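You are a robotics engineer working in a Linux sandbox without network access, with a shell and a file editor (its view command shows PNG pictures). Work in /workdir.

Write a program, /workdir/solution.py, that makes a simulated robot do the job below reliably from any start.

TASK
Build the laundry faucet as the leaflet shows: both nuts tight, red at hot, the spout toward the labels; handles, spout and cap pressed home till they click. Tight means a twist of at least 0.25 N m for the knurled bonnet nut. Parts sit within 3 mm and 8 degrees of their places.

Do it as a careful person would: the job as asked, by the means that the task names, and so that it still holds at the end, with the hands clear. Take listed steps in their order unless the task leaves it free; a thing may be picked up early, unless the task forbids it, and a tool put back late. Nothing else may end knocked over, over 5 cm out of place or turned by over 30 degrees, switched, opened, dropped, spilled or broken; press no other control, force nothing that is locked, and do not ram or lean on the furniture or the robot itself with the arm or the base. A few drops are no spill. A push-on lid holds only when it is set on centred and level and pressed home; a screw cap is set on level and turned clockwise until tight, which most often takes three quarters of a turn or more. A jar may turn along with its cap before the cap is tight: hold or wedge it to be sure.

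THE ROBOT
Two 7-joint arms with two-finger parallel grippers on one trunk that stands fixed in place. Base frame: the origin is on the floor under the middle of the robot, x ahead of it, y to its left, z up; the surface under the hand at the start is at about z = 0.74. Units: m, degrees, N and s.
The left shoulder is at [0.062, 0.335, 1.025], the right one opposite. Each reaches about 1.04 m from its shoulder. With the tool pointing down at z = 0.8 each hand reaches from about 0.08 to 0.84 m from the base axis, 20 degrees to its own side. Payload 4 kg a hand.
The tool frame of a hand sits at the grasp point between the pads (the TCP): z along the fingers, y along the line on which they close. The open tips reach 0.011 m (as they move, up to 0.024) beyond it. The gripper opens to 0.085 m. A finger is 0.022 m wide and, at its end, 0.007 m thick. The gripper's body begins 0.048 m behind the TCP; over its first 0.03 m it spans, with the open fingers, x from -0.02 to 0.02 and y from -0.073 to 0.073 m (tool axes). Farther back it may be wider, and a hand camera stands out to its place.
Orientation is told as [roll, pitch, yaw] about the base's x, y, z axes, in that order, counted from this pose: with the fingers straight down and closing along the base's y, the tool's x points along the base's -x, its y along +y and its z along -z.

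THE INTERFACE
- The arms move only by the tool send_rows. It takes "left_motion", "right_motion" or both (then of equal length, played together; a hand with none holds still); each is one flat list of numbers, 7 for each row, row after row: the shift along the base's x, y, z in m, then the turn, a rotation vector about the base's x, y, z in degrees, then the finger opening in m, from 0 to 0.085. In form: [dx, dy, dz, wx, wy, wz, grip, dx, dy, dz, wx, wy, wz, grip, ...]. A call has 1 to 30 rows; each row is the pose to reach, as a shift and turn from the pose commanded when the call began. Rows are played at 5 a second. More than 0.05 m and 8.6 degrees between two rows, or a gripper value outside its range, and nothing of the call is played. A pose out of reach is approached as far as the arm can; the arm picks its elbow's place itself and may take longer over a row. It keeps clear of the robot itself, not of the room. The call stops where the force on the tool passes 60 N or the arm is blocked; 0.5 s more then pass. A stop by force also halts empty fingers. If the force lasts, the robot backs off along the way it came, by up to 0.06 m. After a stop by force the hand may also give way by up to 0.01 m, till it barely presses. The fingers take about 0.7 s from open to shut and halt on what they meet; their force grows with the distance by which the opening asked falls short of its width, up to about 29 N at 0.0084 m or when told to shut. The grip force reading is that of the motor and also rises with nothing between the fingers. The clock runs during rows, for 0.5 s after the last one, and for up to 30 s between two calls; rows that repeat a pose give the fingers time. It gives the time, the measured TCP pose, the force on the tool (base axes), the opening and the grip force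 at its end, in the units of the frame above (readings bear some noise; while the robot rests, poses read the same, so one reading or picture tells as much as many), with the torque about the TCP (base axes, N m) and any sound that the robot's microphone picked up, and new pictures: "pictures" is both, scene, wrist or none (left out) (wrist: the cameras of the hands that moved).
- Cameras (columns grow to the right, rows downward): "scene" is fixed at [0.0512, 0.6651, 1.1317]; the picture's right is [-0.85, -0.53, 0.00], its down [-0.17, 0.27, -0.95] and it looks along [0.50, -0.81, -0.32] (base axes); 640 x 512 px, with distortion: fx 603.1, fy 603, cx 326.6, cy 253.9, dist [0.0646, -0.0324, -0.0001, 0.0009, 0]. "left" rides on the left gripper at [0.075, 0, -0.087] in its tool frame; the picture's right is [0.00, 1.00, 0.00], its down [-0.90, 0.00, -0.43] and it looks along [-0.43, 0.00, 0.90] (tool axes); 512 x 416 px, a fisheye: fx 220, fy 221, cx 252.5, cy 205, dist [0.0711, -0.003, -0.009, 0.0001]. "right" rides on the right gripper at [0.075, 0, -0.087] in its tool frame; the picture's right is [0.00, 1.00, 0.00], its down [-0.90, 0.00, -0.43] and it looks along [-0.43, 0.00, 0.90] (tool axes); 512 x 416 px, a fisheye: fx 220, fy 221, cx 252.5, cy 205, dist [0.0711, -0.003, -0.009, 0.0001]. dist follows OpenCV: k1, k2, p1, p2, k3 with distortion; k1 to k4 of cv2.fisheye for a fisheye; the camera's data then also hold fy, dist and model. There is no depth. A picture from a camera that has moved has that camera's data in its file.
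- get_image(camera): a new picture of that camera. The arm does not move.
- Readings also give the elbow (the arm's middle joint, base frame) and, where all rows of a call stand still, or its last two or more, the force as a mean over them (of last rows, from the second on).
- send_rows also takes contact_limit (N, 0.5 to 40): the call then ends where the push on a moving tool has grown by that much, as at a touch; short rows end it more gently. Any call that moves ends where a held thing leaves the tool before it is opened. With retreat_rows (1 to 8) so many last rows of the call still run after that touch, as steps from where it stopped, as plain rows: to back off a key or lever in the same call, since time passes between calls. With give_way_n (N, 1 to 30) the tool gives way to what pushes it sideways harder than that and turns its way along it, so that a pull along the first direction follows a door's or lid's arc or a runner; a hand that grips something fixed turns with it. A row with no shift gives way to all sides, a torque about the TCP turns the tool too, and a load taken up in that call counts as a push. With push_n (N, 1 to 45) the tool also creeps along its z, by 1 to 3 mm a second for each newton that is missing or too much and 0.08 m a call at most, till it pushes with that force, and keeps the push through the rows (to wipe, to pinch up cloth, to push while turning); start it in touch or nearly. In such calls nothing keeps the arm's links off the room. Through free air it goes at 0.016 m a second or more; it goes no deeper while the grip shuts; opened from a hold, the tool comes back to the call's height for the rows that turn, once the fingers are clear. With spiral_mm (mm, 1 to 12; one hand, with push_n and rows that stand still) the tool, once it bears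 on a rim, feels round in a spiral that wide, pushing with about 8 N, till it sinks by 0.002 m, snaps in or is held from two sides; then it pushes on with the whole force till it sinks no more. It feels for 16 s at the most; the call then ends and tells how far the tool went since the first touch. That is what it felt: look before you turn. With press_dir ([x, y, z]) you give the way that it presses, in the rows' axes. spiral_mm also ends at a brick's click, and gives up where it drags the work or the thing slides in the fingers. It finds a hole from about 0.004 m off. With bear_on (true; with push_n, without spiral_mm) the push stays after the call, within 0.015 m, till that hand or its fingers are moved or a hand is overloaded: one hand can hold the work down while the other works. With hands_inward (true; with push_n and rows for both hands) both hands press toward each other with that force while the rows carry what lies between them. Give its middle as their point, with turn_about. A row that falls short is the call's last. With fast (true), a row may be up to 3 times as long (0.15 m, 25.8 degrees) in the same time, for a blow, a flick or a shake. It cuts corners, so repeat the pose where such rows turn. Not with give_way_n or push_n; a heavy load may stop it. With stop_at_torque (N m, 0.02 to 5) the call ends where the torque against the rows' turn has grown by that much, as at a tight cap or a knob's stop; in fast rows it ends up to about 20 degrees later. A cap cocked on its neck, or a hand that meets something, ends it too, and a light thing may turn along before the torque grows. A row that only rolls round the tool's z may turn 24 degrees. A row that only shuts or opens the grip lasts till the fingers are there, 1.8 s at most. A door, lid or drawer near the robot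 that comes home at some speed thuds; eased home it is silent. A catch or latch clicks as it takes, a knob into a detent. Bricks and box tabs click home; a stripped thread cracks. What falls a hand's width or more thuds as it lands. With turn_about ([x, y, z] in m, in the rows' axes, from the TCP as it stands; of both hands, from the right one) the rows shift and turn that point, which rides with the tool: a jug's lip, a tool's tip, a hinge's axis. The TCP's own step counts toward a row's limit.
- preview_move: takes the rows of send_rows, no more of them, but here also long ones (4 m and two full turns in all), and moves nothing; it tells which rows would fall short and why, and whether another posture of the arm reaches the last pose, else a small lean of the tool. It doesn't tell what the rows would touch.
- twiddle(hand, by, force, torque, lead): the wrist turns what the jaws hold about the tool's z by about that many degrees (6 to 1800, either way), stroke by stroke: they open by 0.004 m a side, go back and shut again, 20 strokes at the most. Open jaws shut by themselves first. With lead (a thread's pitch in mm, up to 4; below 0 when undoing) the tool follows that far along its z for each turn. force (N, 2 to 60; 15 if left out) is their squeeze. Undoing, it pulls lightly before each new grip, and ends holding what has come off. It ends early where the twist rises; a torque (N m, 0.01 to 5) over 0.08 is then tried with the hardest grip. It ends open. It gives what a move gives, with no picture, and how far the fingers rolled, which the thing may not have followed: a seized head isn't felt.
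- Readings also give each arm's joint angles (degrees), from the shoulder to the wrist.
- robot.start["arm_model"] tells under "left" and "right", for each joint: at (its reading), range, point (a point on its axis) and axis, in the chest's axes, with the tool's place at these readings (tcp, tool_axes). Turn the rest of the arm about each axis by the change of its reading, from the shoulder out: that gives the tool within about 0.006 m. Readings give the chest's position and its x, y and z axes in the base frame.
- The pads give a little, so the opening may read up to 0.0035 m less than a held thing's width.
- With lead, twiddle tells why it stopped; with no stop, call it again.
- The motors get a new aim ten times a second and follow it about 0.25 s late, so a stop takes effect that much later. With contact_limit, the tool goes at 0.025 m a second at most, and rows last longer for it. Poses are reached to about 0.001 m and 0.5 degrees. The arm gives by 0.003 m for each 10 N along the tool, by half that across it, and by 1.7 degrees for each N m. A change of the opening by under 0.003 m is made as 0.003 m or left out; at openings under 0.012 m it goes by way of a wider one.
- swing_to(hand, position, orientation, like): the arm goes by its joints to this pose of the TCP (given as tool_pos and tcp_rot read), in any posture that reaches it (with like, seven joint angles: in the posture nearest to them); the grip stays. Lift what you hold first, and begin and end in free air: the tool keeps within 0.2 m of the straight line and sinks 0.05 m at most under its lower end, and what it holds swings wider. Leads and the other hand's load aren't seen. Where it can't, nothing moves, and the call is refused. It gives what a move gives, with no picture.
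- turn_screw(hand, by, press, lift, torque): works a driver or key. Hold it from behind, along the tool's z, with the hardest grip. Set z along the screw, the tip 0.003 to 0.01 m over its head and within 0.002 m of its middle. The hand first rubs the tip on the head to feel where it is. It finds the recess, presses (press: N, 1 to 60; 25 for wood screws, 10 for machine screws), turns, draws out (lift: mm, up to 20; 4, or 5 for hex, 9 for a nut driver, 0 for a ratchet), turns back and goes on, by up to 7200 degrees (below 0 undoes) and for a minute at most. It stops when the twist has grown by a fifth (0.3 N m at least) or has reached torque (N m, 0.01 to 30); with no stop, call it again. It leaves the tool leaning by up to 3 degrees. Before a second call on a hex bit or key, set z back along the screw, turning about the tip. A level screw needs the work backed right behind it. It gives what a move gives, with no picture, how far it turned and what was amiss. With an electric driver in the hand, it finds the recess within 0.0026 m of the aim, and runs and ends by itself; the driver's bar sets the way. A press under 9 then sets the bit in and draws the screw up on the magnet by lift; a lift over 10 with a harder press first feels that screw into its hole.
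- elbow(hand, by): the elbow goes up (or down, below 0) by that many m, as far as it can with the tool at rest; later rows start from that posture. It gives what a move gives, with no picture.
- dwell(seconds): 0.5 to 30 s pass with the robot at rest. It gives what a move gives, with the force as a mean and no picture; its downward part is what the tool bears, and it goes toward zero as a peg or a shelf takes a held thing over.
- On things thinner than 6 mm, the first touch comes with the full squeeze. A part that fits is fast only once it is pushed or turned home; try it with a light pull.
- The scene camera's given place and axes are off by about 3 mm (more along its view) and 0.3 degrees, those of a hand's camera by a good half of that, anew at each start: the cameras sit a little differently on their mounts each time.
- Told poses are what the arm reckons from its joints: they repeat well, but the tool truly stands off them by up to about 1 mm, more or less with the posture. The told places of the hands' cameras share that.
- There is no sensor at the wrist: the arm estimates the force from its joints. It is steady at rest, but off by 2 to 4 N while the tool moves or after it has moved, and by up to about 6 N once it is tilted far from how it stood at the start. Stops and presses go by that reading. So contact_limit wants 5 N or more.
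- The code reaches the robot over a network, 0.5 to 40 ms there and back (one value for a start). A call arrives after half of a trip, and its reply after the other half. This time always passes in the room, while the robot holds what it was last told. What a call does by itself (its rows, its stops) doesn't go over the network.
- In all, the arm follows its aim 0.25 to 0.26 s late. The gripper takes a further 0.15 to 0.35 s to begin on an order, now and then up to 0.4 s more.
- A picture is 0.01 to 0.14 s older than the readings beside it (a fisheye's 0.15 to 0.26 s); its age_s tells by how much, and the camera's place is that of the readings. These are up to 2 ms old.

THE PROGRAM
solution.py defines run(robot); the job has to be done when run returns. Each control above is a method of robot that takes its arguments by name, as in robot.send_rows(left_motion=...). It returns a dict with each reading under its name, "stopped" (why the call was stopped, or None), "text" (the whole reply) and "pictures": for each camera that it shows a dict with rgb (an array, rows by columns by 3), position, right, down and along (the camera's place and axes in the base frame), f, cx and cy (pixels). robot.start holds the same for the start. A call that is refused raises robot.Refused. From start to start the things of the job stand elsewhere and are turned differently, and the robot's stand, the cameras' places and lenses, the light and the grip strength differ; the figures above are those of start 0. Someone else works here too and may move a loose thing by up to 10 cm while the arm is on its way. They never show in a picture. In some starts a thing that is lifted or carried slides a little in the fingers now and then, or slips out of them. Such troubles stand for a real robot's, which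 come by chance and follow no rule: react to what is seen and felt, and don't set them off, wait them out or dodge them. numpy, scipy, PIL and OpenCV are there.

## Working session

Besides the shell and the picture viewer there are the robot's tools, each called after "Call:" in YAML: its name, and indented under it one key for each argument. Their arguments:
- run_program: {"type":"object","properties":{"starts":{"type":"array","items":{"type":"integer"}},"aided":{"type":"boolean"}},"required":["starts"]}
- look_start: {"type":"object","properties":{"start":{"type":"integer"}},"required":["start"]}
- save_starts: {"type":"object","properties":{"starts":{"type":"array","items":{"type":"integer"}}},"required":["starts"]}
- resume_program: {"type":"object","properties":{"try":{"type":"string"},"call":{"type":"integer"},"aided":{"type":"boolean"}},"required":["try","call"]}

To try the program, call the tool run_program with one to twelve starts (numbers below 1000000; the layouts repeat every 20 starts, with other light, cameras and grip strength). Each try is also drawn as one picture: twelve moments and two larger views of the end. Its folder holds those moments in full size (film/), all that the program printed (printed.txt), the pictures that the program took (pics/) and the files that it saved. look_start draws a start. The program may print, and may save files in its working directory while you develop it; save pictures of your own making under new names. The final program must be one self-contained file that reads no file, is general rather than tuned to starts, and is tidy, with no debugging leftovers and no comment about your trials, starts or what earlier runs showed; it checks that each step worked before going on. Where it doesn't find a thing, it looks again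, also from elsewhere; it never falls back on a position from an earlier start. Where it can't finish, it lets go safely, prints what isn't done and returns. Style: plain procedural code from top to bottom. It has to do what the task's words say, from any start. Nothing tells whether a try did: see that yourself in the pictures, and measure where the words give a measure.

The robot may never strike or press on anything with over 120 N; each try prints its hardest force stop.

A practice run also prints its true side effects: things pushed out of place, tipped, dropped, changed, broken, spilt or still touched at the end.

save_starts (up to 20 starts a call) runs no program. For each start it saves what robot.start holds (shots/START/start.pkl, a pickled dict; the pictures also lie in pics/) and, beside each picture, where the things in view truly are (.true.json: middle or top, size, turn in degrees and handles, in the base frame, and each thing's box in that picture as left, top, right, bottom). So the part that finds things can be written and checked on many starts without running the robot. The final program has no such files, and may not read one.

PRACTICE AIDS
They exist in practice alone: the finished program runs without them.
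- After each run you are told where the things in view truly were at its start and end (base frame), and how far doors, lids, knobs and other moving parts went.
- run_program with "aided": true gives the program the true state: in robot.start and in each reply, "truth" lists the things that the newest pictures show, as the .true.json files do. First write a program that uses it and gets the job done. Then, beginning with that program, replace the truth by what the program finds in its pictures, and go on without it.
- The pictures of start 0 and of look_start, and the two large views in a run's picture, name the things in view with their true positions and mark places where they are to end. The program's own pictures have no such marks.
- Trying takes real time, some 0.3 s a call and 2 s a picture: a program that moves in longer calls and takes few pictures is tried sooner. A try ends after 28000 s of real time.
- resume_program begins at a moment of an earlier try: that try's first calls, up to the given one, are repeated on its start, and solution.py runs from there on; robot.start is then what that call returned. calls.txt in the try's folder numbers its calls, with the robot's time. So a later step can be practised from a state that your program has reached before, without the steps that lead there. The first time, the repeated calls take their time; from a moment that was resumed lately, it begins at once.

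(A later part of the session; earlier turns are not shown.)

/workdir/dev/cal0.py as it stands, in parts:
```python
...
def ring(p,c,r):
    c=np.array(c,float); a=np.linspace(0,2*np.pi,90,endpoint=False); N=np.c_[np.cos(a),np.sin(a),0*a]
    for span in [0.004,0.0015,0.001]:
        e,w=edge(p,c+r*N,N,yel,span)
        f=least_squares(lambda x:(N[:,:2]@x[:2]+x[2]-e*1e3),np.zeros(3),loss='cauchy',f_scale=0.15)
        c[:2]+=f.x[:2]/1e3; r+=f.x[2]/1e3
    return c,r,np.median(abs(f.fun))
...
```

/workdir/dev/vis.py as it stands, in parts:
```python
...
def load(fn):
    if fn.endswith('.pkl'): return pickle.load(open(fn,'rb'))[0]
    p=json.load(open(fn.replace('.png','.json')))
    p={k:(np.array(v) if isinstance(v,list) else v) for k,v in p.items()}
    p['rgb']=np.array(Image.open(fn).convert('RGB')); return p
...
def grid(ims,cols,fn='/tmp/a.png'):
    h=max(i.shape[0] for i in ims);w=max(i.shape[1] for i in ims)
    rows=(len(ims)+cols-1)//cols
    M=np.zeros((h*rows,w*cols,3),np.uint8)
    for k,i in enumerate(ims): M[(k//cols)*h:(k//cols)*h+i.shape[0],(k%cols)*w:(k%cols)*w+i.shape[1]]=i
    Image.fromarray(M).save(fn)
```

View /tmp/a.png

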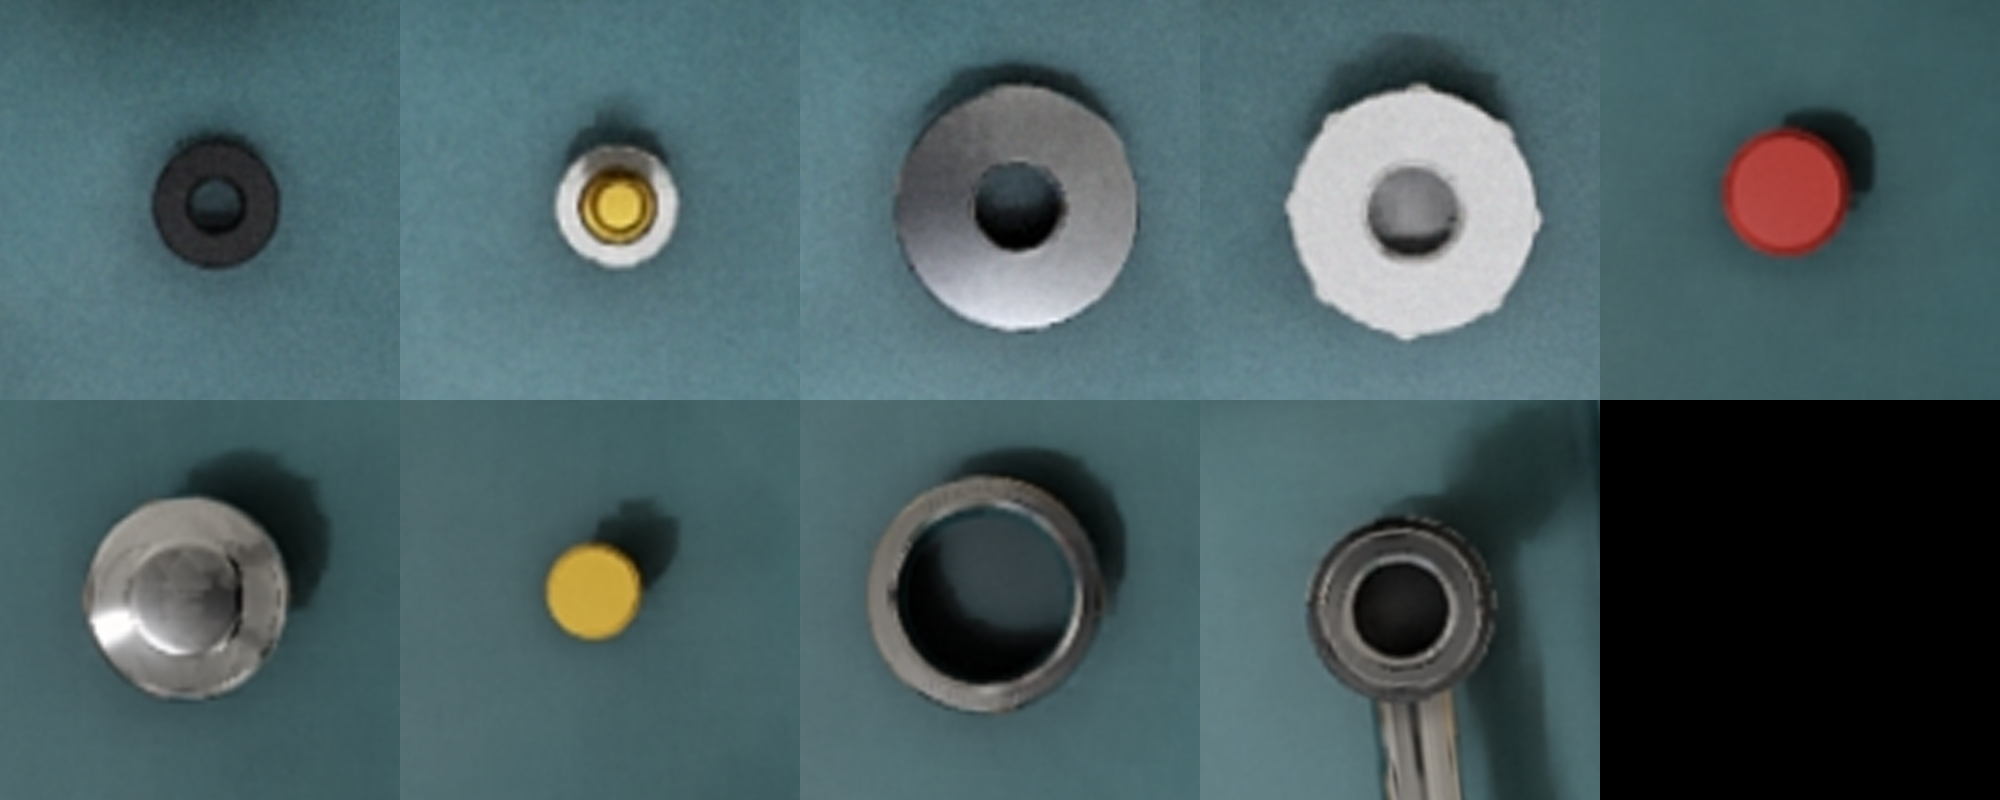

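View /tmp/b.png

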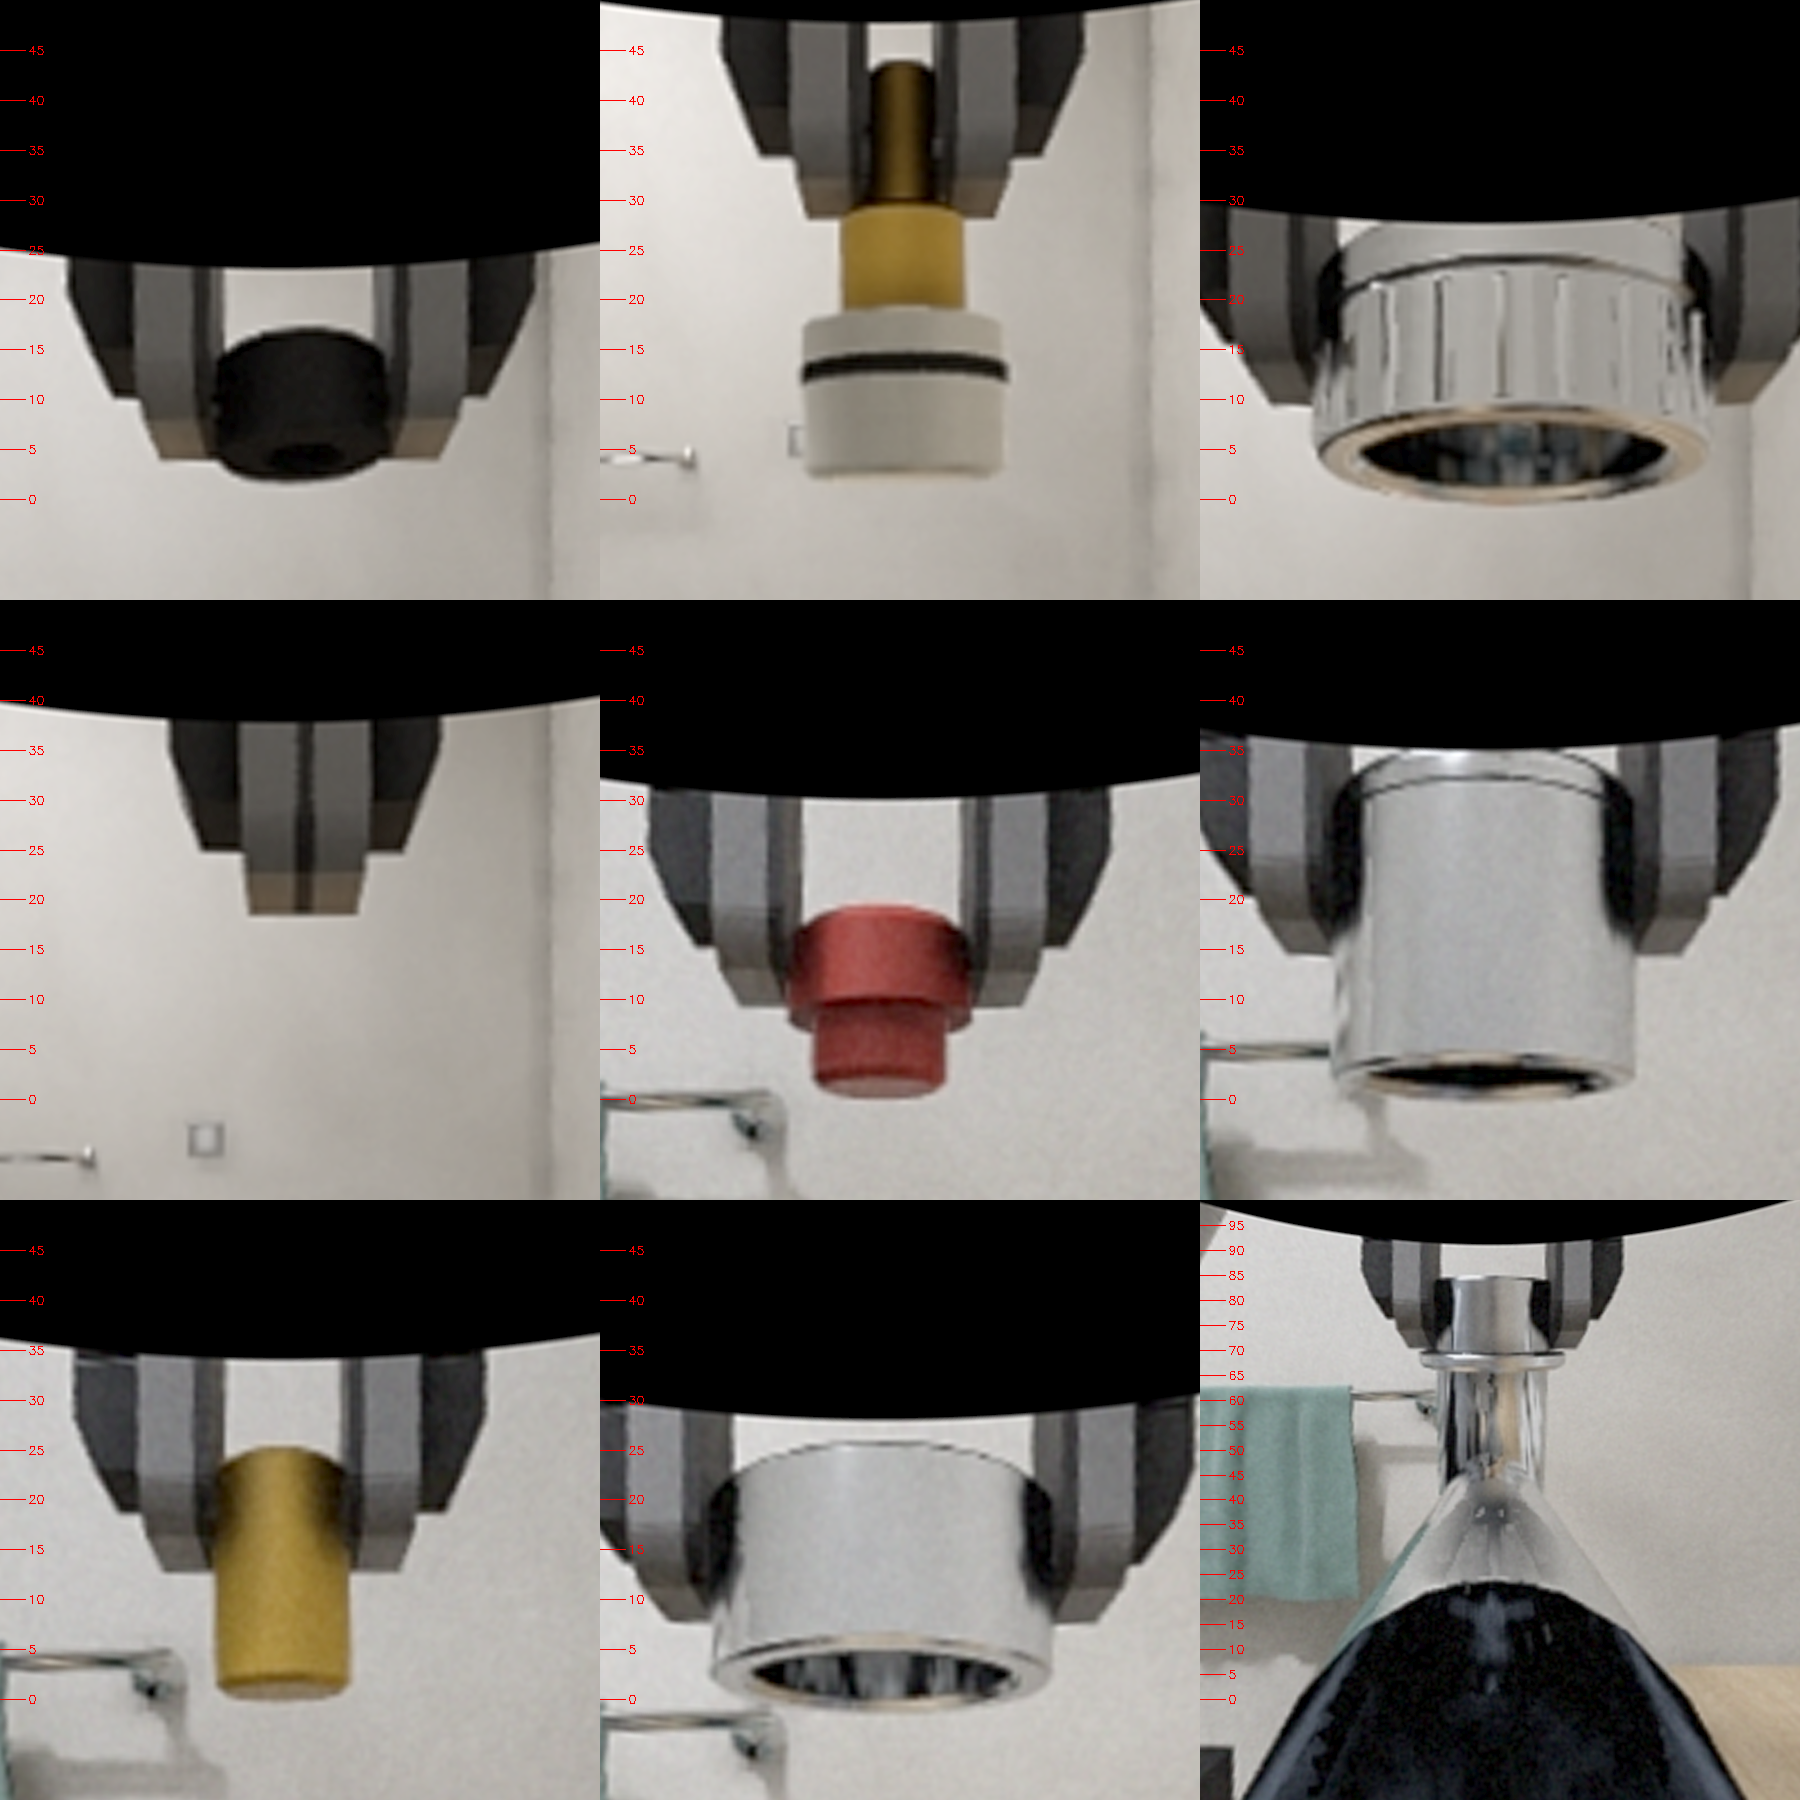

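View /workdir/runs/004_start0/film.png

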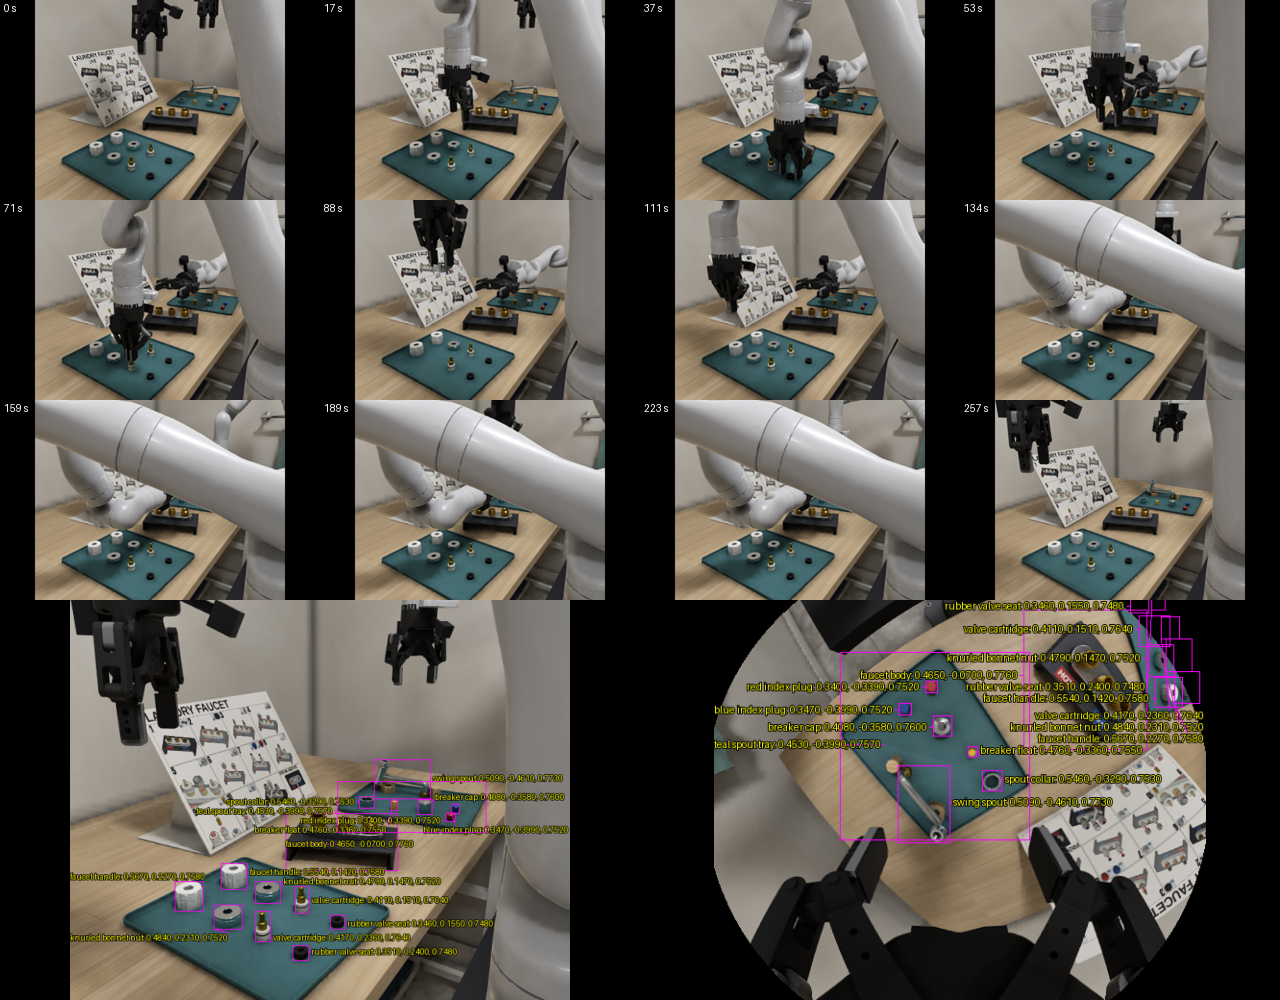

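```bash
cd /workdir/dev; python3 -c "
from vis import *
d='../runs/004_start0/'
ims=[cv2.resize(load(d+k+'.pkl')['rgb'],None,fx=1.25,fy=1.25) for k in ['swing_spout_pre','swing_spout_held','swing_spout_side']]
for k in ['rubber_valve_seat','valve_cartridge','knurled_bonnet_nut','red_index_plug','breaker_cap','spout_collar']:
    ims.append(np.hstack([cv2.resize(load(d+k+t+'.pkl')['rgb'][160:290,212:292],None,fx=4,fy=4,interpolation=cv2.INTER_CUBIC) for t in ['_pre','_held']]))
grid(ims,3)
"
```

```text
(no output)
```

View /tmp/a.png

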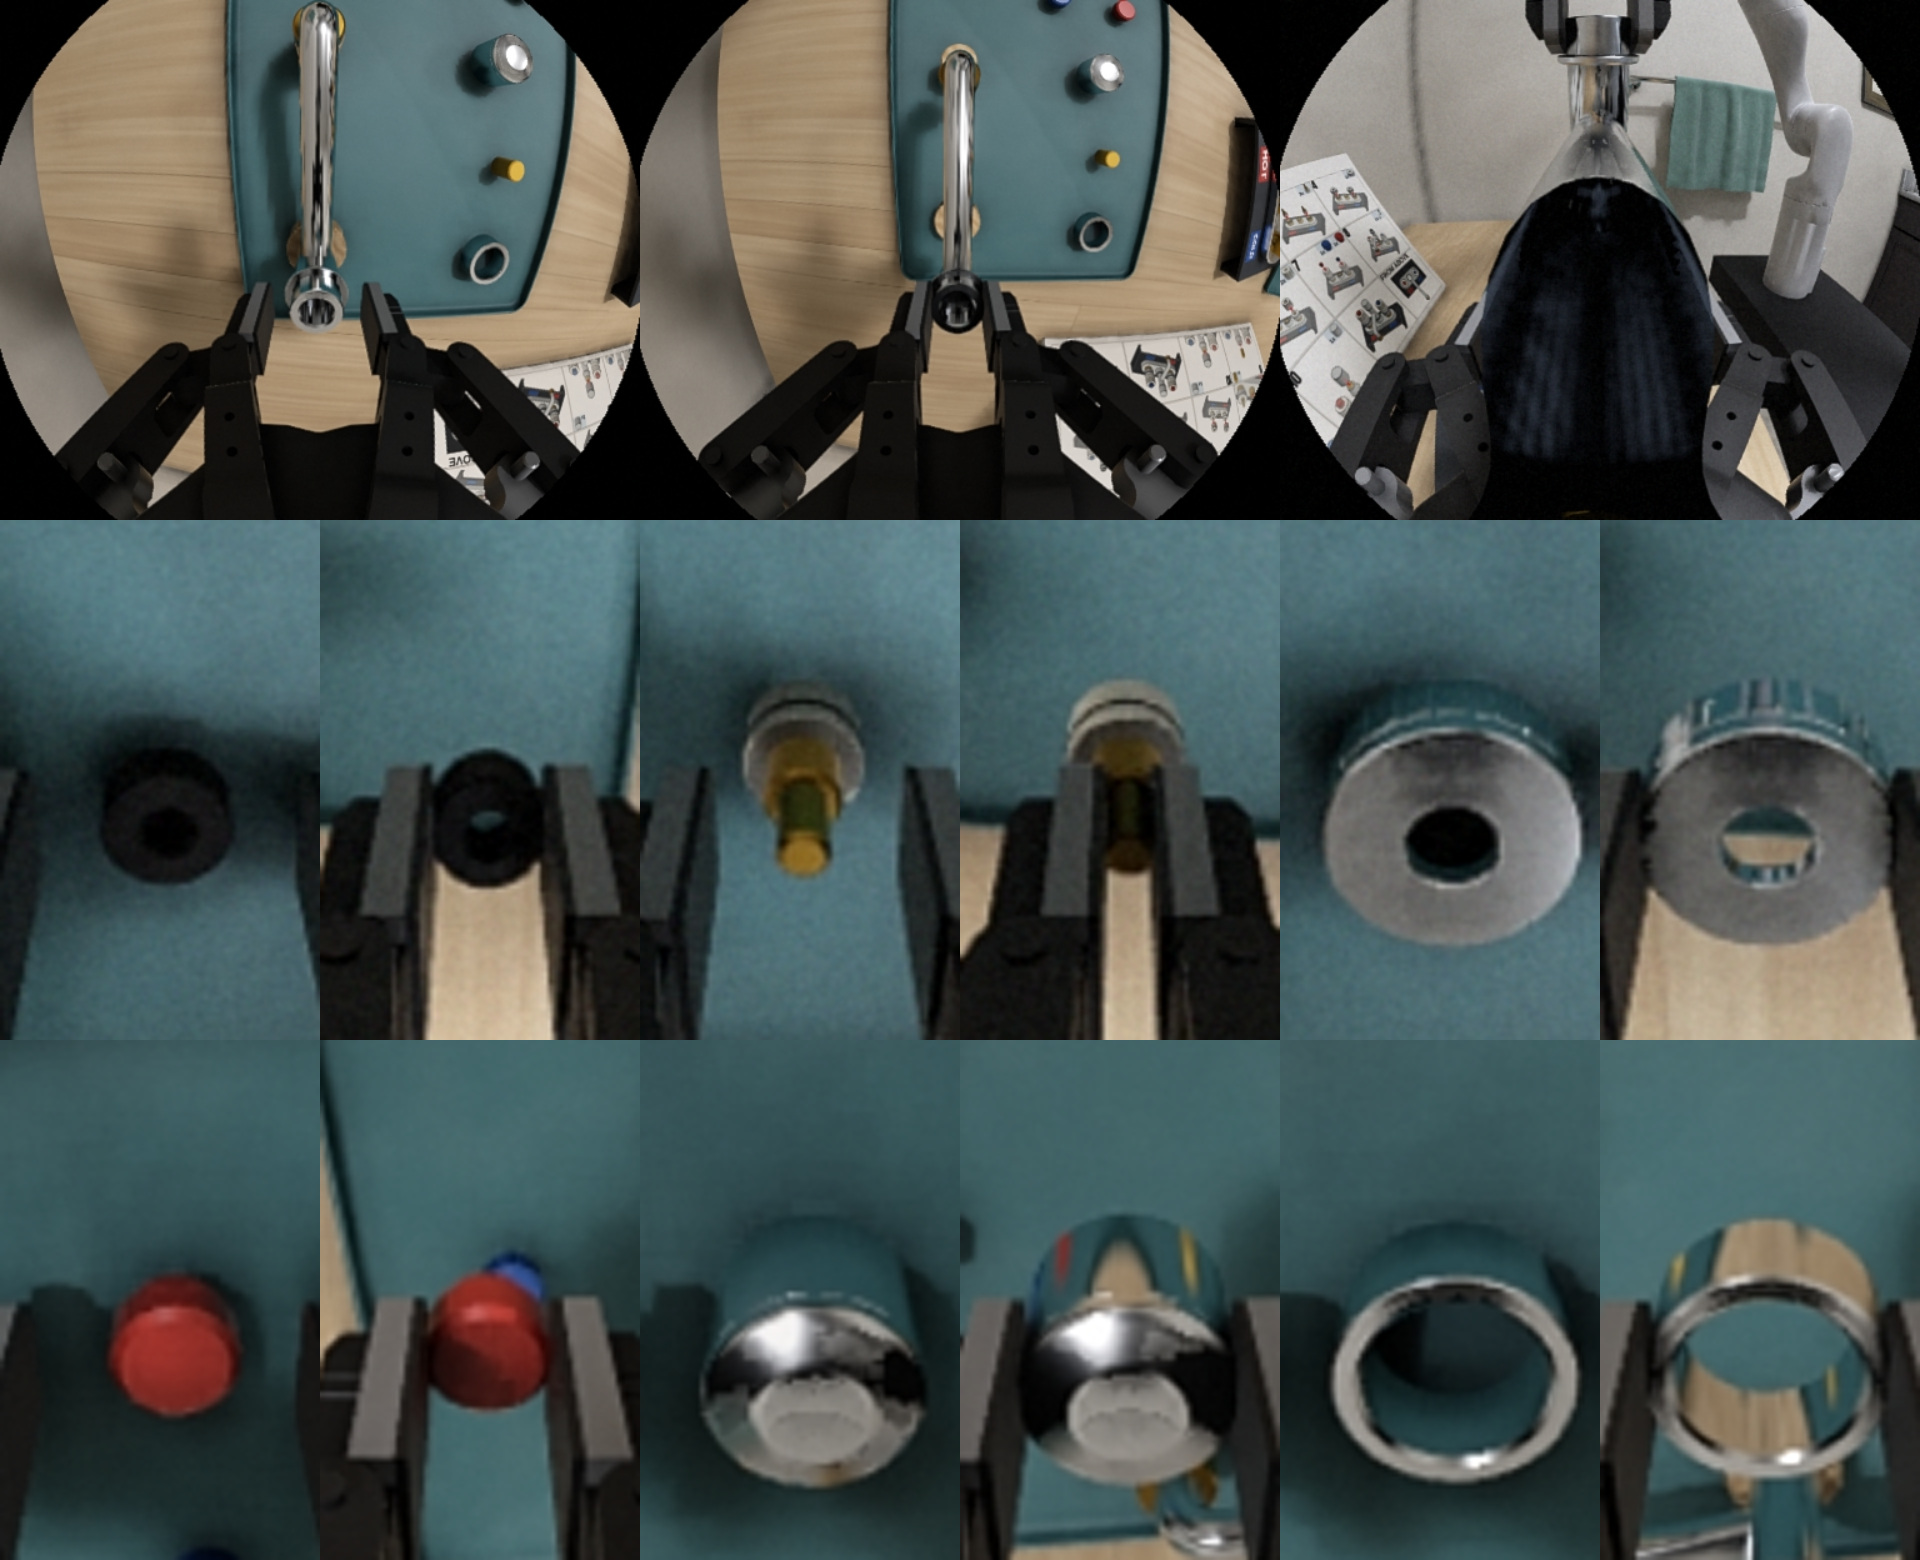

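```bash
cd /workdir/dev; cat > p1.py <<'E'
"""Builds the laundry faucet in the leaflet's order, guided by the hand cameras."""
import cv2
import numpy as np
from scipy.ndimage import gaussian_filter1d
from scipy.optimize import least_squares
from scipy.spatial.transform import Rotation

# ---------------------------------------------------------------- dimensions (m)

TABLE = 0.740
TRAY = 0.744
DECK = 0.7752
VALVE_TOP = 0.812
CENTRE_TOP = 0.804
VALVE_SPACING = 0.0508
LABEL_OFFSET = 0.044
LABEL_HALF = (0.0201, 0.0111)

UP = np.array([0.0, 0.0, 1.0])
DOWN_POSE = np.diag([-1.0, 1.0, -1.0])
CAMERA_IN_TOOL = np.array([0.075, 0.0, -0.087])
SIDE = {"left": 1, "right": -1}

world = {}


def turn(vector):
    """Rotation matrix of a rotation vector given in degrees."""
    return Rotation.from_rotvec(np.asarray(vector, float), degrees=True).as_matrix()


def heading(angle):
    return np.array([np.cos(np.radians(angle)), np.sin(np.radians(angle)), 0.0])


def bearing(vector):
    return float(np.degrees(np.arctan2(vector[1], vector[0])))


def wrap(angle, period=360.0):
    return (angle + period / 2) % period - period / 2


def at(point, z):
    return np.array([point[0], point[1], z], float)


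def gap(a, b):
    return float(np.hypot(a[0] - b[0], a[1] - b[1]))


# ---------------------------------------------------------------- cameras

def make_view(picture, mount):
    """A picture with its camera's pose, corrected by the measured error of the mount."""
    axes = np.column_stack([picture["right"], picture["down"], picture["along"]])
    return {"picture": picture, "rgb": np.asarray(picture["rgb"], np.float32),
            "origin": np.asarray(picture["position"]) + axes @ mount[:3],
            "axes": axes @ turn(mount[3:])}


def project(view, points):
    picture = view["picture"]
    local = (np.asarray(points) - view["origin"]) @ view["axes"]
    radius = np.hypot(local[..., 0], local[..., 1]) + 1e-12
    angle = np.arctan2(radius, local[..., 2])
    k, square = picture["dist"], angle * angle
    scale = angle * (1 + square * (k[0] + square * (k[1] + square * (k[2] + square * k[3])))) / radius
    return (picture["cx"] + picture["f"] * scale * local[..., 0],
            picture["cy"] + picture["fy"] * scale * local[..., 1])


def colours(view, points):
    """The picture's colours at a two-dimensional array of points in the room."""
    u, v = project(view, points)
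    return np.clip(cv2.remap(view["rgb"], u.astype(np.float32), v.astype(np.float32), cv2.INTER_CUBIC), 0, 255)


def plane_grid(centre, half, step):
    """A square grid of level points: rows run along x, columns along y."""
    offsets = np.arange(-round(half / step), round(half / step) + 1) * step
    return centre + offsets[:, None, None] * np.array([1.0, 0, 0]) + offsets[None, :, None] * np.array([0, 1.0, 0])


def opponents(rgb):
    """Brightness and two colour differences."""
    r, g, b = rgb[..., 0], rgb[..., 1], rgb[..., 2]
    return np.stack([(r + g + b) / 6, r - g, (r + g) / 2 - b], axis=-1)


def find_edges(view, points, normals, span, channels=opponents):
    """How far along its normal the strongest edge lies from each point, and its strength."""
    step = 1e-4
    offsets = np.arange(-span - 6 * step, span + 6.5 * step, step)
    line = channels(colours(view, points[:, None] + offsets[None, :, None] * normals[:, None]))
    slope = gaussian_filter1d(line, 2.0, axis=1, order=1, mode="nearest")[:, 6:-6]
    slope = np.linalg.norm(slope, axis=2) if slope.ndim == 3 else -slope
    best = slope.argmax(axis=1)
    peak = np.clip(best, 1, slope.shape[1] - 2)
    before, top, after = (slope[np.arange(len(points)), peak + i] for i in (-1, 0, 1))
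    fine = np.clip(0.5 * (before - after) / np.minimum(before - 2 * top + after, -1e-9), -1, 1)
    return offsets[peak + 6] + fine * step, np.where(best == peak, top, 0.0)


def robust_solve(matrix, values, weights, scale):
    """Linear least squares that leaves outliers aside."""
    now = weights
    for width in (4, 2, 1, 1, 1, 1):
        normal = matrix.T @ (matrix * now[:, None]) + 1e-3 * np.eye(matrix.shape[1])
        solution = np.linalg.solve(normal, matrix.T @ (values * now))
        misses = matrix @ solution - values
        now = weights / (1 + (misses / (width * scale)) ** 2)
    return solution, misses


def ring_scores(rgb, step, radii):
    """For each pixel, how well the edges around it follow circles of these radii."""
    smooth = cv2.GaussianBlur(opponents(rgb), (0, 0), max(0.0004 / step, 0.6))
    level = cv2.GaussianBlur(rgb.mean(axis=2), (0, 0), 0.002 / step) + 25
    along_x = cv2.Sobel(smooth, cv2.CV_32F, 0, 1) / (8e3 * step)
    along_y = cv2.Sobel(smooth, cv2.CV_32F, 1, 0) / (8e3 * step)
    xx, yy, xy = (along_x ** 2).sum(2), (along_y ** 2).sum(2), (along_x * along_y).sum(2)
    power = xx + yy + (0.045 * level) ** 2
    reach = int(max(radii) / step + 0.001 / step + 2)
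    x, y = np.mgrid[-reach:reach + 1, -reach:reach + 1] * step
    rings = [np.exp(-0.5 * ((np.hypot(x, y) - r) / max(0.0003, 0.5 * step)) ** 2) for r in radii]
    band = sum(ring / ring.sum() for ring in rings) / len(rings)
    twice = 2 * np.arctan2(y, x)
    return (cv2.filter2D((xx - yy) / power, -1, (band * np.cos(twice)).astype(np.float32))
            + cv2.filter2D(2 * xy / power, -1, (band * np.sin(twice)).astype(np.float32)))


def fit_ring(view, centre, radius, search, others=(), channels=opponents):
    """Fits a level circle near the centre: its centre, its radius and the share of its rim that is seen."""
    step = 0.0004
    grid = plane_grid(centre, search + radius + 0.003, step)
    scores = ring_scores(colours(view, grid), step, (radius,) + tuple(others))
    scores[np.linalg.norm(grid - centre, axis=2) > search] = -1
    centre = grid.reshape(-1, 3)[scores.argmax()].copy()
    normals = np.array([heading(a) for a in range(0, 360, 4)])
    matrix = np.column_stack([normals[:, :2], np.ones(len(normals))])
    for span in (0.0015, 0.0009):
        offsets, strength = find_edges(view, centre + radius * normals, normals, span, channels)
        weights = np.clip(strength / (np.percentile(strength, 60) + 1e-6), 0, 1)
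        change, misses = robust_solve(matrix, offsets, weights, 0.00015)
        centre[:2] += change[:2]
        radius += change[2]
    return centre, radius, float(np.mean((np.abs(misses) < 0.0004) & (strength > 0.4)))


# ---------------------------------------------------------------- the faucet body

def body_point(body, along, across, z):
    """A point of the body: along runs from hot to cold, across away from the labels."""
    return at(body[:2], z) + along * heading(body[2]) + across * heading(body[2] + 90)


def label_outline(side):
    """Points and outward normals of a label's rim, in the body's axes."""
    points, normals = [], []
    for axis in (0, 1):
        for sign in (-1, 1):
            for share in np.linspace(-0.85, 0.85, 24 if axis else 14):
                normal, tangent = np.eye(3)[axis] * sign, np.eye(3)[1 - axis]
                points.append(normal * LABEL_HALF[axis] + tangent * share * LABEL_HALF[1 - axis])
                normals.append(normal)
    return np.array(points) + [side * VALVE_SPACING, -LABEL_OFFSET, DECK], np.array(normals)


def label_edges(view, body, span):
    """The rims of both labels as the view shows them: expected points, normals, offsets, weights."""
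    spin, found = turn(UP * body[2]), []
    for side, mix in ((-1, [1.0, -0.25, -0.25]), (1, [-0.25, -0.25, 1.0])):
        points, normals = label_outline(side)
        points, normals = points @ spin.T + at(body, 0), normals @ spin.T
        offsets, strength = find_edges(view, points, normals, span, lambda rgb: rgb @ np.float32(mix))
        rim = points + offsets[:, None] * normals
        inside, outside = colours(view, np.array([rim - 0.0012 * normals, rim + 0.0015 * normals]))
        main, other = (0, 2) if side < 0 else (2, 0)
        real = (inside[:, main] > 1.3 * inside[:, other] + 5) & (outside[:, main] < 0.85 * inside[:, main])
        found.append((points, normals, offsets, (real & (strength > 0.6)).astype(float)))
    return [np.concatenate(column) for column in zip(*found)]


def fit_body(view, body, spans=(0.004, 0.002, 0.001)):
    """Refines the body's (x, y, yaw) on its labels; also gives the share of their rims that fits."""
    body = np.array(body, float)
    for span in spans:
        points, normals, offsets, weights = label_edges(view, body, span)
        levers = np.cross(points - at(body, DECK), normals)[:, 2]
        outward = (points - at(view["origin"], DECK)) / (view["origin"][2] - DECK)
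        matrix = np.column_stack([normals[:, :2], levers / 0.05, (outward * normals).sum(1)])
        matrix = np.vstack([matrix, [0, 0, 0, 0.3]])
        change, misses = robust_solve(matrix, np.append(offsets, 0), np.append(weights, 1), span / 6)
        body += [change[0], change[1], np.degrees(change[2] / 0.05)]
    return body, float(np.mean((np.abs(misses[:-1]) < 0.0005) * weights))


def find_body(view):
    """Looks for the red and the blue label at their spacing; gives (x, y, yaw) or None."""
    step = 0.0015
    grid = plane_grid(at(view["origin"], DECK), 0.42, step)
    rgb = cv2.GaussianBlur(colours(view, grid), (0, 0), 0.7)
    r, g, b = rgb[..., 0], rgb[..., 1], rgb[..., 2]
    blobs = []
    for mask in ((r > 1.45 * g + 5) & (g < 1.3 * b + 8), (b > 1.15 * g + 5) & (b > 1.4 * r)):
        mask = cv2.morphologyEx(mask.astype(np.uint8), cv2.MORPH_CLOSE, np.ones((7, 7), np.uint8))
        count, labels, stats, _ = cv2.connectedComponentsWithStats(mask)
        areas = stats[:, cv2.CC_STAT_AREA] * step ** 2
        blobs.append([grid[labels == i].mean(axis=0) for i in range(1, count) if 3e-4 < areas[i] < 2e-3])
    best, best_share = None, 0.4
    for hot in blobs[0]:
        for cold in blobs[1]:
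            if abs(gap(hot, cold) - 2 * VALVE_SPACING) < 0.016:
                yaw = bearing(cold - hot)
                centre = (hot + cold) / 2 + LABEL_OFFSET * heading(yaw + 90)
                body, share = fit_body(view, [centre[0], centre[1], yaw], (0.008, 0.004, 0.002, 0.0015))
                if share > best_share:
                    best, best_share = body, share
    return best


def fit_mount(pictures, body):
    """Finds the error of a camera's mount from pictures of the labels taken at several wrist angles."""
    values = np.concatenate([np.zeros(6), body, [0.0, 0.0]])
    prior = np.array([0.002] * 3 + [0.2] * 3)
    for span in (0.005, 0.002, 0.001):
        rays = []
        for picture in pictures:
            view = make_view(picture, values[:6])
            points, normals, offsets, weights = label_edges(view, values[6:9], span)
            keep, back = weights > 0, turn(-UP * values[8])
            seen = (points + offsets[:, None] * normals - view["origin"]) @ view["axes"]
            rays.append((seen[keep], (points[keep] - at(values[6:8], 0)) @ back.T, normals[keep] @ back.T))

        def misses(x):
            found = [x[:6] / prior * 0.0003, [x[9] * 0.3]]
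            for picture, (seen, points, normals) in zip(pictures, rays):
                axes = np.column_stack([picture["right"], picture["down"], picture["along"]])
                origin = picture["position"] + axes @ x[:3]
                ray = seen @ (axes @ turn(x[3:6])).T
                hit = origin + ray * ((DECK + x[9] - origin[2]) / ray[:, 2:]) - at(x[6:8], 0)
                found.append((((hit @ turn(UP * x[8]) - points) * normals).sum(axis=1) - x[10]) * 0.3)
            return np.concatenate(found) * 1e3

        fit = least_squares(misses, values, loss="soft_l1", f_scale=0.15,
                            x_scale=np.concatenate([prior, [0.002, 0.002, 1, 0.002, 0.002]]))
        values = fit.x
    counts = [len(seen) for seen, _, _ in rays]
    spread = np.median(np.abs(fit.fun[7:])) / 300 if sum(counts) else 1.0
    print("mount", np.round(values[:3] * 1e3, 2), np.round(values[3:6], 2), np.round(values[6:9], 4), np.round(values[9:] * 1e3, 2), counts, round(spread * 1e3, 3))  #dbg
    return values[:6], values[6:9], min(counts) > 50 and spread < 0.0004
E
cat > t1.py <<'E'
from p1 import *
import vis,time
np.set_printoptions(precision=2,suppress=True,linewidth=200)
d='../runs/003_start0/'
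M={}
for h in ['right','left']:
    for names in [['over0','over1','over2','over3','over4','high'],['over0','over2','over4'],['over0','over3','high'],['over0','over1','over2','over3'],['over0','over1','over2','over3','over4','high']]:
        P=[vis.load(d+f'{h}_{n}.pkl') for n in names]
        t=time.time(); b=find_body(make_view(P[-1],np.zeros(6)))
        if b is None: b=[.4645,-.07,20.4]; print('none')
        m,b,ok=fit_mount(P,b); M[h]=m
    for n in ['over0','over1','over2','over3','over4','high','axis0','axis1','axis2','axis3','axis4']:
        v=make_view(vis.load(d+f'{h}_{n}.pkl'),m); bb,s=fit_body(v,b); c,r,sh=fit_ring(v,at(b,CENTRE_TOP),.0135,.003)
        print(h,n,(bb-b)*[1e3,1e3,1],round(s,2),(c[:2]-b[:2])*1e3,round(r*1e3,2),round(sh,2))
d='../runs/004_start0/'
P={'rubber_valve_seat':([0.351,0.24,0.753],.01),'valve_cartridge':([0.416,0.236,0.759],.0097),'knurled_bonnet_nut':([0.484,0.232,0.760],.0185),'faucet_handle':([0.559,0.227,0.773],.0185),'red_index_plug':([0.351,-0.34,0.759],.0095),'breaker_cap':([0.419,-0.357,0.770],.0153),'breaker_float':([0.486,-0.334,0.766],.007),'spout_collar':([0.556,-0.326,0.761],.0174),'swing_spout':([.561,-.456,.828],.0075)}
for i,(k,(c0,r)) in enumerate(P.items()):
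    for t in ['_over','_pre']:
        v=make_view(vis.load(d+k+t+'.pkl'),M['left' if i<4 else 'right'])
        c,rr,sh=fit_ring(v,np.array(c0),r,.006); print(k,t,(c-c0)*1e3,round(rr*1e3,2),round(sh,2))
import pickle,json
bad=0
for s in range(20):
    st=pickle.load(open(f'../shots/{s}/start.pkl','rb')); T=[t for t in json.load(open(f'../shots/{s}/pics/000_scene.true.json'))['things'] if t['name']=='faucet body'][0]
    o=[]
    for h in ['left','right']:
        b=find_body(make_view(st['pictures'][h],np.zeros(6)))
        o.append(None if b is None else np.round([(b[0]-T['centre'][0])*1e3,(b[1]-T['centre'][1])*1e3,wrap(b[2]-T['yaw'])],1))
    print(s,*o,end=' | ')
E
python3 t1.py
```

```text
mount [-0.53  0.24  3.16] [ 0.03 -0.01  0.02] [ 0.46 -0.07 20.38] [0.19 0.02] [152, 152, 152, 121, 152, 152] 0.136
mount [-0.19  0.38  3.14] [ 0.07 -0.11 -0.02] [ 0.46 -0.07 20.37] [0.19 0.  ] [152, 152, 152] 0.125
mount [-0.56  0.08  2.9 ] [-0.05 -0.   -0.  ] [ 0.46 -0.07 20.37] [0.23 0.04] [152, 122, 152] 0.128
mount [-0.37  0.32  3.27] [ 0.07 -0.05 -0.01] [ 0.46 -0.07 20.39] [0.21 0.01] [152, 152, 152, 120] 0.13
mount [-0.53  0.24  3.16] [ 0.03 -0.01  0.02] [ 0.46 -0.07 20.38] [0.19 0.02] [152, 152, 152, 121, 152, 152] 0.136
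right over0 [ 0.17 -0.05 -0.04] 1.0 [0.3  0.04] 13.25 1.0
right over1 [0.1  0.11 0.06] 1.0 [ 0.36 -0.05] 13.29 1.0
right over2 [-0.09  0.25 -0.05] 1.0 [-0.01  0.15] 13.23 1.0
right over3 [-0.   -0.04  0.02] 0.8 [ 0.02 -0.25] 13.45 1.0
right over4 [-0.2  -0.13  0.04] 1.0 [-0.08 -0.1 ] 13.24 1.0
right high [-0.02 -0.08 -0.06] 0.96 [ 0.01 -0.06] 12.95 0.94
right axis0 [ 0.1  -0.27  0.03] 1.0 [-1.65  2.38] 13.25 0.94
right axis1 [-0.12 -0.23 -0.04] 0.85 [-3.33 -0.2 ] 13.24 0.93
right axis2 [ 0.16 -0.14 -0.04] 0.64 [-1.38 -2.95] 13.37 0.89
right axis3 [ 0.08  0.25 -0.12] 0.41 [ 1.73 -2.63] 13.44 0.77
right axis4 [ 0.04 -0.26 -0.07] 0.76 [ 3.   -0.05] 13.46 0.96
mount [-0.81  1.66 -0.98] [-0.14  0.16  0.05] [ 0.46 -0.07 20.49] [-0.34  0.02] [152, 115, 152, 126, 151, 152] 0.156
mount [-0.41  1.98 -0.87] [-0.03  0.01  0.01] [ 0.46 -0.07 20.47] [-0.29  0.01] [152, 152, 151] 0.151
mount [-0.88  1.21 -1.2 ] [-0.26  0.21  0.05] [ 0.46 -0.07 20.5 ] [-0.3   0.06] [152, 126, 152] 0.156
mount [-0.4   1.89 -0.77] [-0.01  0.01  0.01] [ 0.46 -0.07 20.46] [-0.35  0.02] [152, 115, 152, 126] 0.149
mount [-0.81  1.66 -0.98] [-0.14  0.16  0.05] [ 0.46 -0.07 20.49] [-0.34  0.02] [152, 115, 152, 126, 151, 152] 0.156
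left over0 [ 0.32  0.08 -0.03] 0.99 [0.42 0.17] 13.2 1.0
left over1 [-0.03  0.06 -0.04] 0.75 [0.02 0.03] 13.17 1.0
left over2 [-0.19 -0.17  0.04] 0.99 [ 0.1  -0.17] 13.21 0.99
left over3 [-0.16  0.09  0.06] 0.82 [-0.05 -0.09] 13.36 1.0
left over4 [ 0.    0.11 -0.  ] 0.99 [ 0.14 -0.09] 13.11 1.0
left high [-0.07 -0.08 -0.02] 0.95 [-0.1  -0.08] 12.95 0.92
left axis0 [-0.15  0.04 -0.04] 0.61 [-1.2  -2.45] 13.28 0.88
left axis1 [ 0.02 -0.44 -0.03] 0.8 [-2.51 -0.46] 13.34 0.94
left axis2 [ 1.06  0.79 -0.12] 0.98 [-0.49  3.65] 13.22 0.92
left axis3 [-0.09  0.29 -0.1 ] 0.88 [1.12 2.49] 13.4 0.97
left axis4 [-0.04  0.39 -0.02] 0.77 [2.77 0.47] 13.43 0.9
rubber_valve_seat _over [-0.33 -1.08  0.  ] 9.82 0.83
rubber_valve_seat _pre [-0.5  -2.14  0.  ] 9.68 0.71
valve_cartridge _over [-0.53 -1.3   0.  ] 9.87 0.99
valve_cartridge _pre [-0.53 -1.01  0.  ] 10.01 0.49
knurled_bonnet_nut _over [-0.68 -1.11  0.  ] 18.65 0.86
knurled_bonnet_nut _pre [-1.06 -1.52  0.  ] 18.55 0.79
faucet_handle _over [-1.47 -0.68  0.  ] 18.62 0.8
faucet_handle _pre [-1.11 -2.    0.  ] 18.64 0.81
red_index_plug _over [0.54 0.55 0.  ] 9.38 1.0
red_index_plug _pre [0.11 1.75 0.  ] 9.31 0.87
breaker_cap _over [-0.17  0.38  0.  ] 15.02 0.94
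breaker_cap _pre [-0.45 -0.32  0.  ] 15.35 0.82
breaker_float _over [ 0.7  -0.61  0.  ] 6.91 1.0
breaker_float _pre [0.21 0.92 0.  ] 6.88 0.88
spout_collar _over [0.34 0.69 0.  ] 17.28 0.94
spout_collar _pre [0.16 0.53 0.  ] 17.08 0.84
swing_spout _over [ 0.06 -0.45  0.  ] 7.14 1.0
swing_spout _pre [-1.19 -0.32  0.  ] 8.17 0.79
0 [-3.4 -0.9  0.5] [-2.3  0.6  0.2] | 1 None None | 2 None None | 3 [-3.5  1.7 -0.6] None | 4 None [-0.8 -3.7 -0.1] | 5 None [ 0.4  0.3 -0.4] | 6 [-3.2 -0.7 -0.9] None | 7 [-2.7 -0.6 -0.3] None | 8 [-0.4  0.4 -0.1] None | 9 [-0.8 -1.3  0.2] [ 0.1 -2.   0.2] | 10 None [-2.1 -4.1 -0.6] | 11 None [ 1.3 -1.  -0.9] | 12 [-0.1 -0.3 -0.1] None | 13 None None | 14 None [ 2.6  1.5 -0.9] | 15 [ 2.4  1.1 -0.4] [ 0.3 -0.2 -0.6] | 16 [-2.2 -1.3  0.2] [-2.3 -3.1 -0.4] | 17 [3.8 0.8 0. ] None | 18 None [ 2.3 -1.9  0.2] | 19 [0.3 1.6 0.2] [ 1.7 -0.8  0.6] | 
```

```bash
cd /workdir/dev; cat > t2.py <<'E'
from p1 import *
import vis
m=np.array([-0.53e-3,0.24e-3,3.16e-3,0.03,-0.01,0.02])
hub=np.array([.561,-.4563,0]); u=heading(187)
ims=[]
for fn in ['../runs/002_start0/spout1.pkl','../runs/004_start0/spout_collar_held.pkl','../runs/004_start0/breaker_float_over.pkl']:
    v=make_view(vis.load(fn),m)
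    s=np.arange(-.03,.16,.0002); z=np.arange(.84,.735,-.0002)
    im=colours(v,hub+s[None,:,None]*u+z[:,None,None]*UP).astype(np.uint8).copy()
    for zz in np.arange(.74,.84,.01): y=int((.84-zz)/.0002); cv2.line(im,(0,y),(20,y),(255,0,0)); cv2.putText(im,str(round(zz*1e3)),(22,y+4),0,.4,(255,0,0))
    for ss in np.arange(0,.16,.01): x=int((ss+.03)/.0002); cv2.line(im,(x,0),(x,20),(255,0,0)); cv2.putText(im,str(round(ss*1e3)),(x-8,32),0,.4,(255,0,0))
    cv2.line(im,(0,230),(950,230),(255,255,0))
    ims.append(im)
v=make_view(vis.load('../runs/004_start0/swing_spout_pre.pkl'),m)
s=np.arange(-.03,.16,.0002); w=np.arange(-.05,.05,.0002)
im=colours(v,at(hub,.794)+s[None,:,None]*u+w[:,None,None]*heading(97)).astype(np.uint8).copy(); ims.append(im)
vis.grid(ims,2)
E
python3 t2.py
```

```text
(no output)
```

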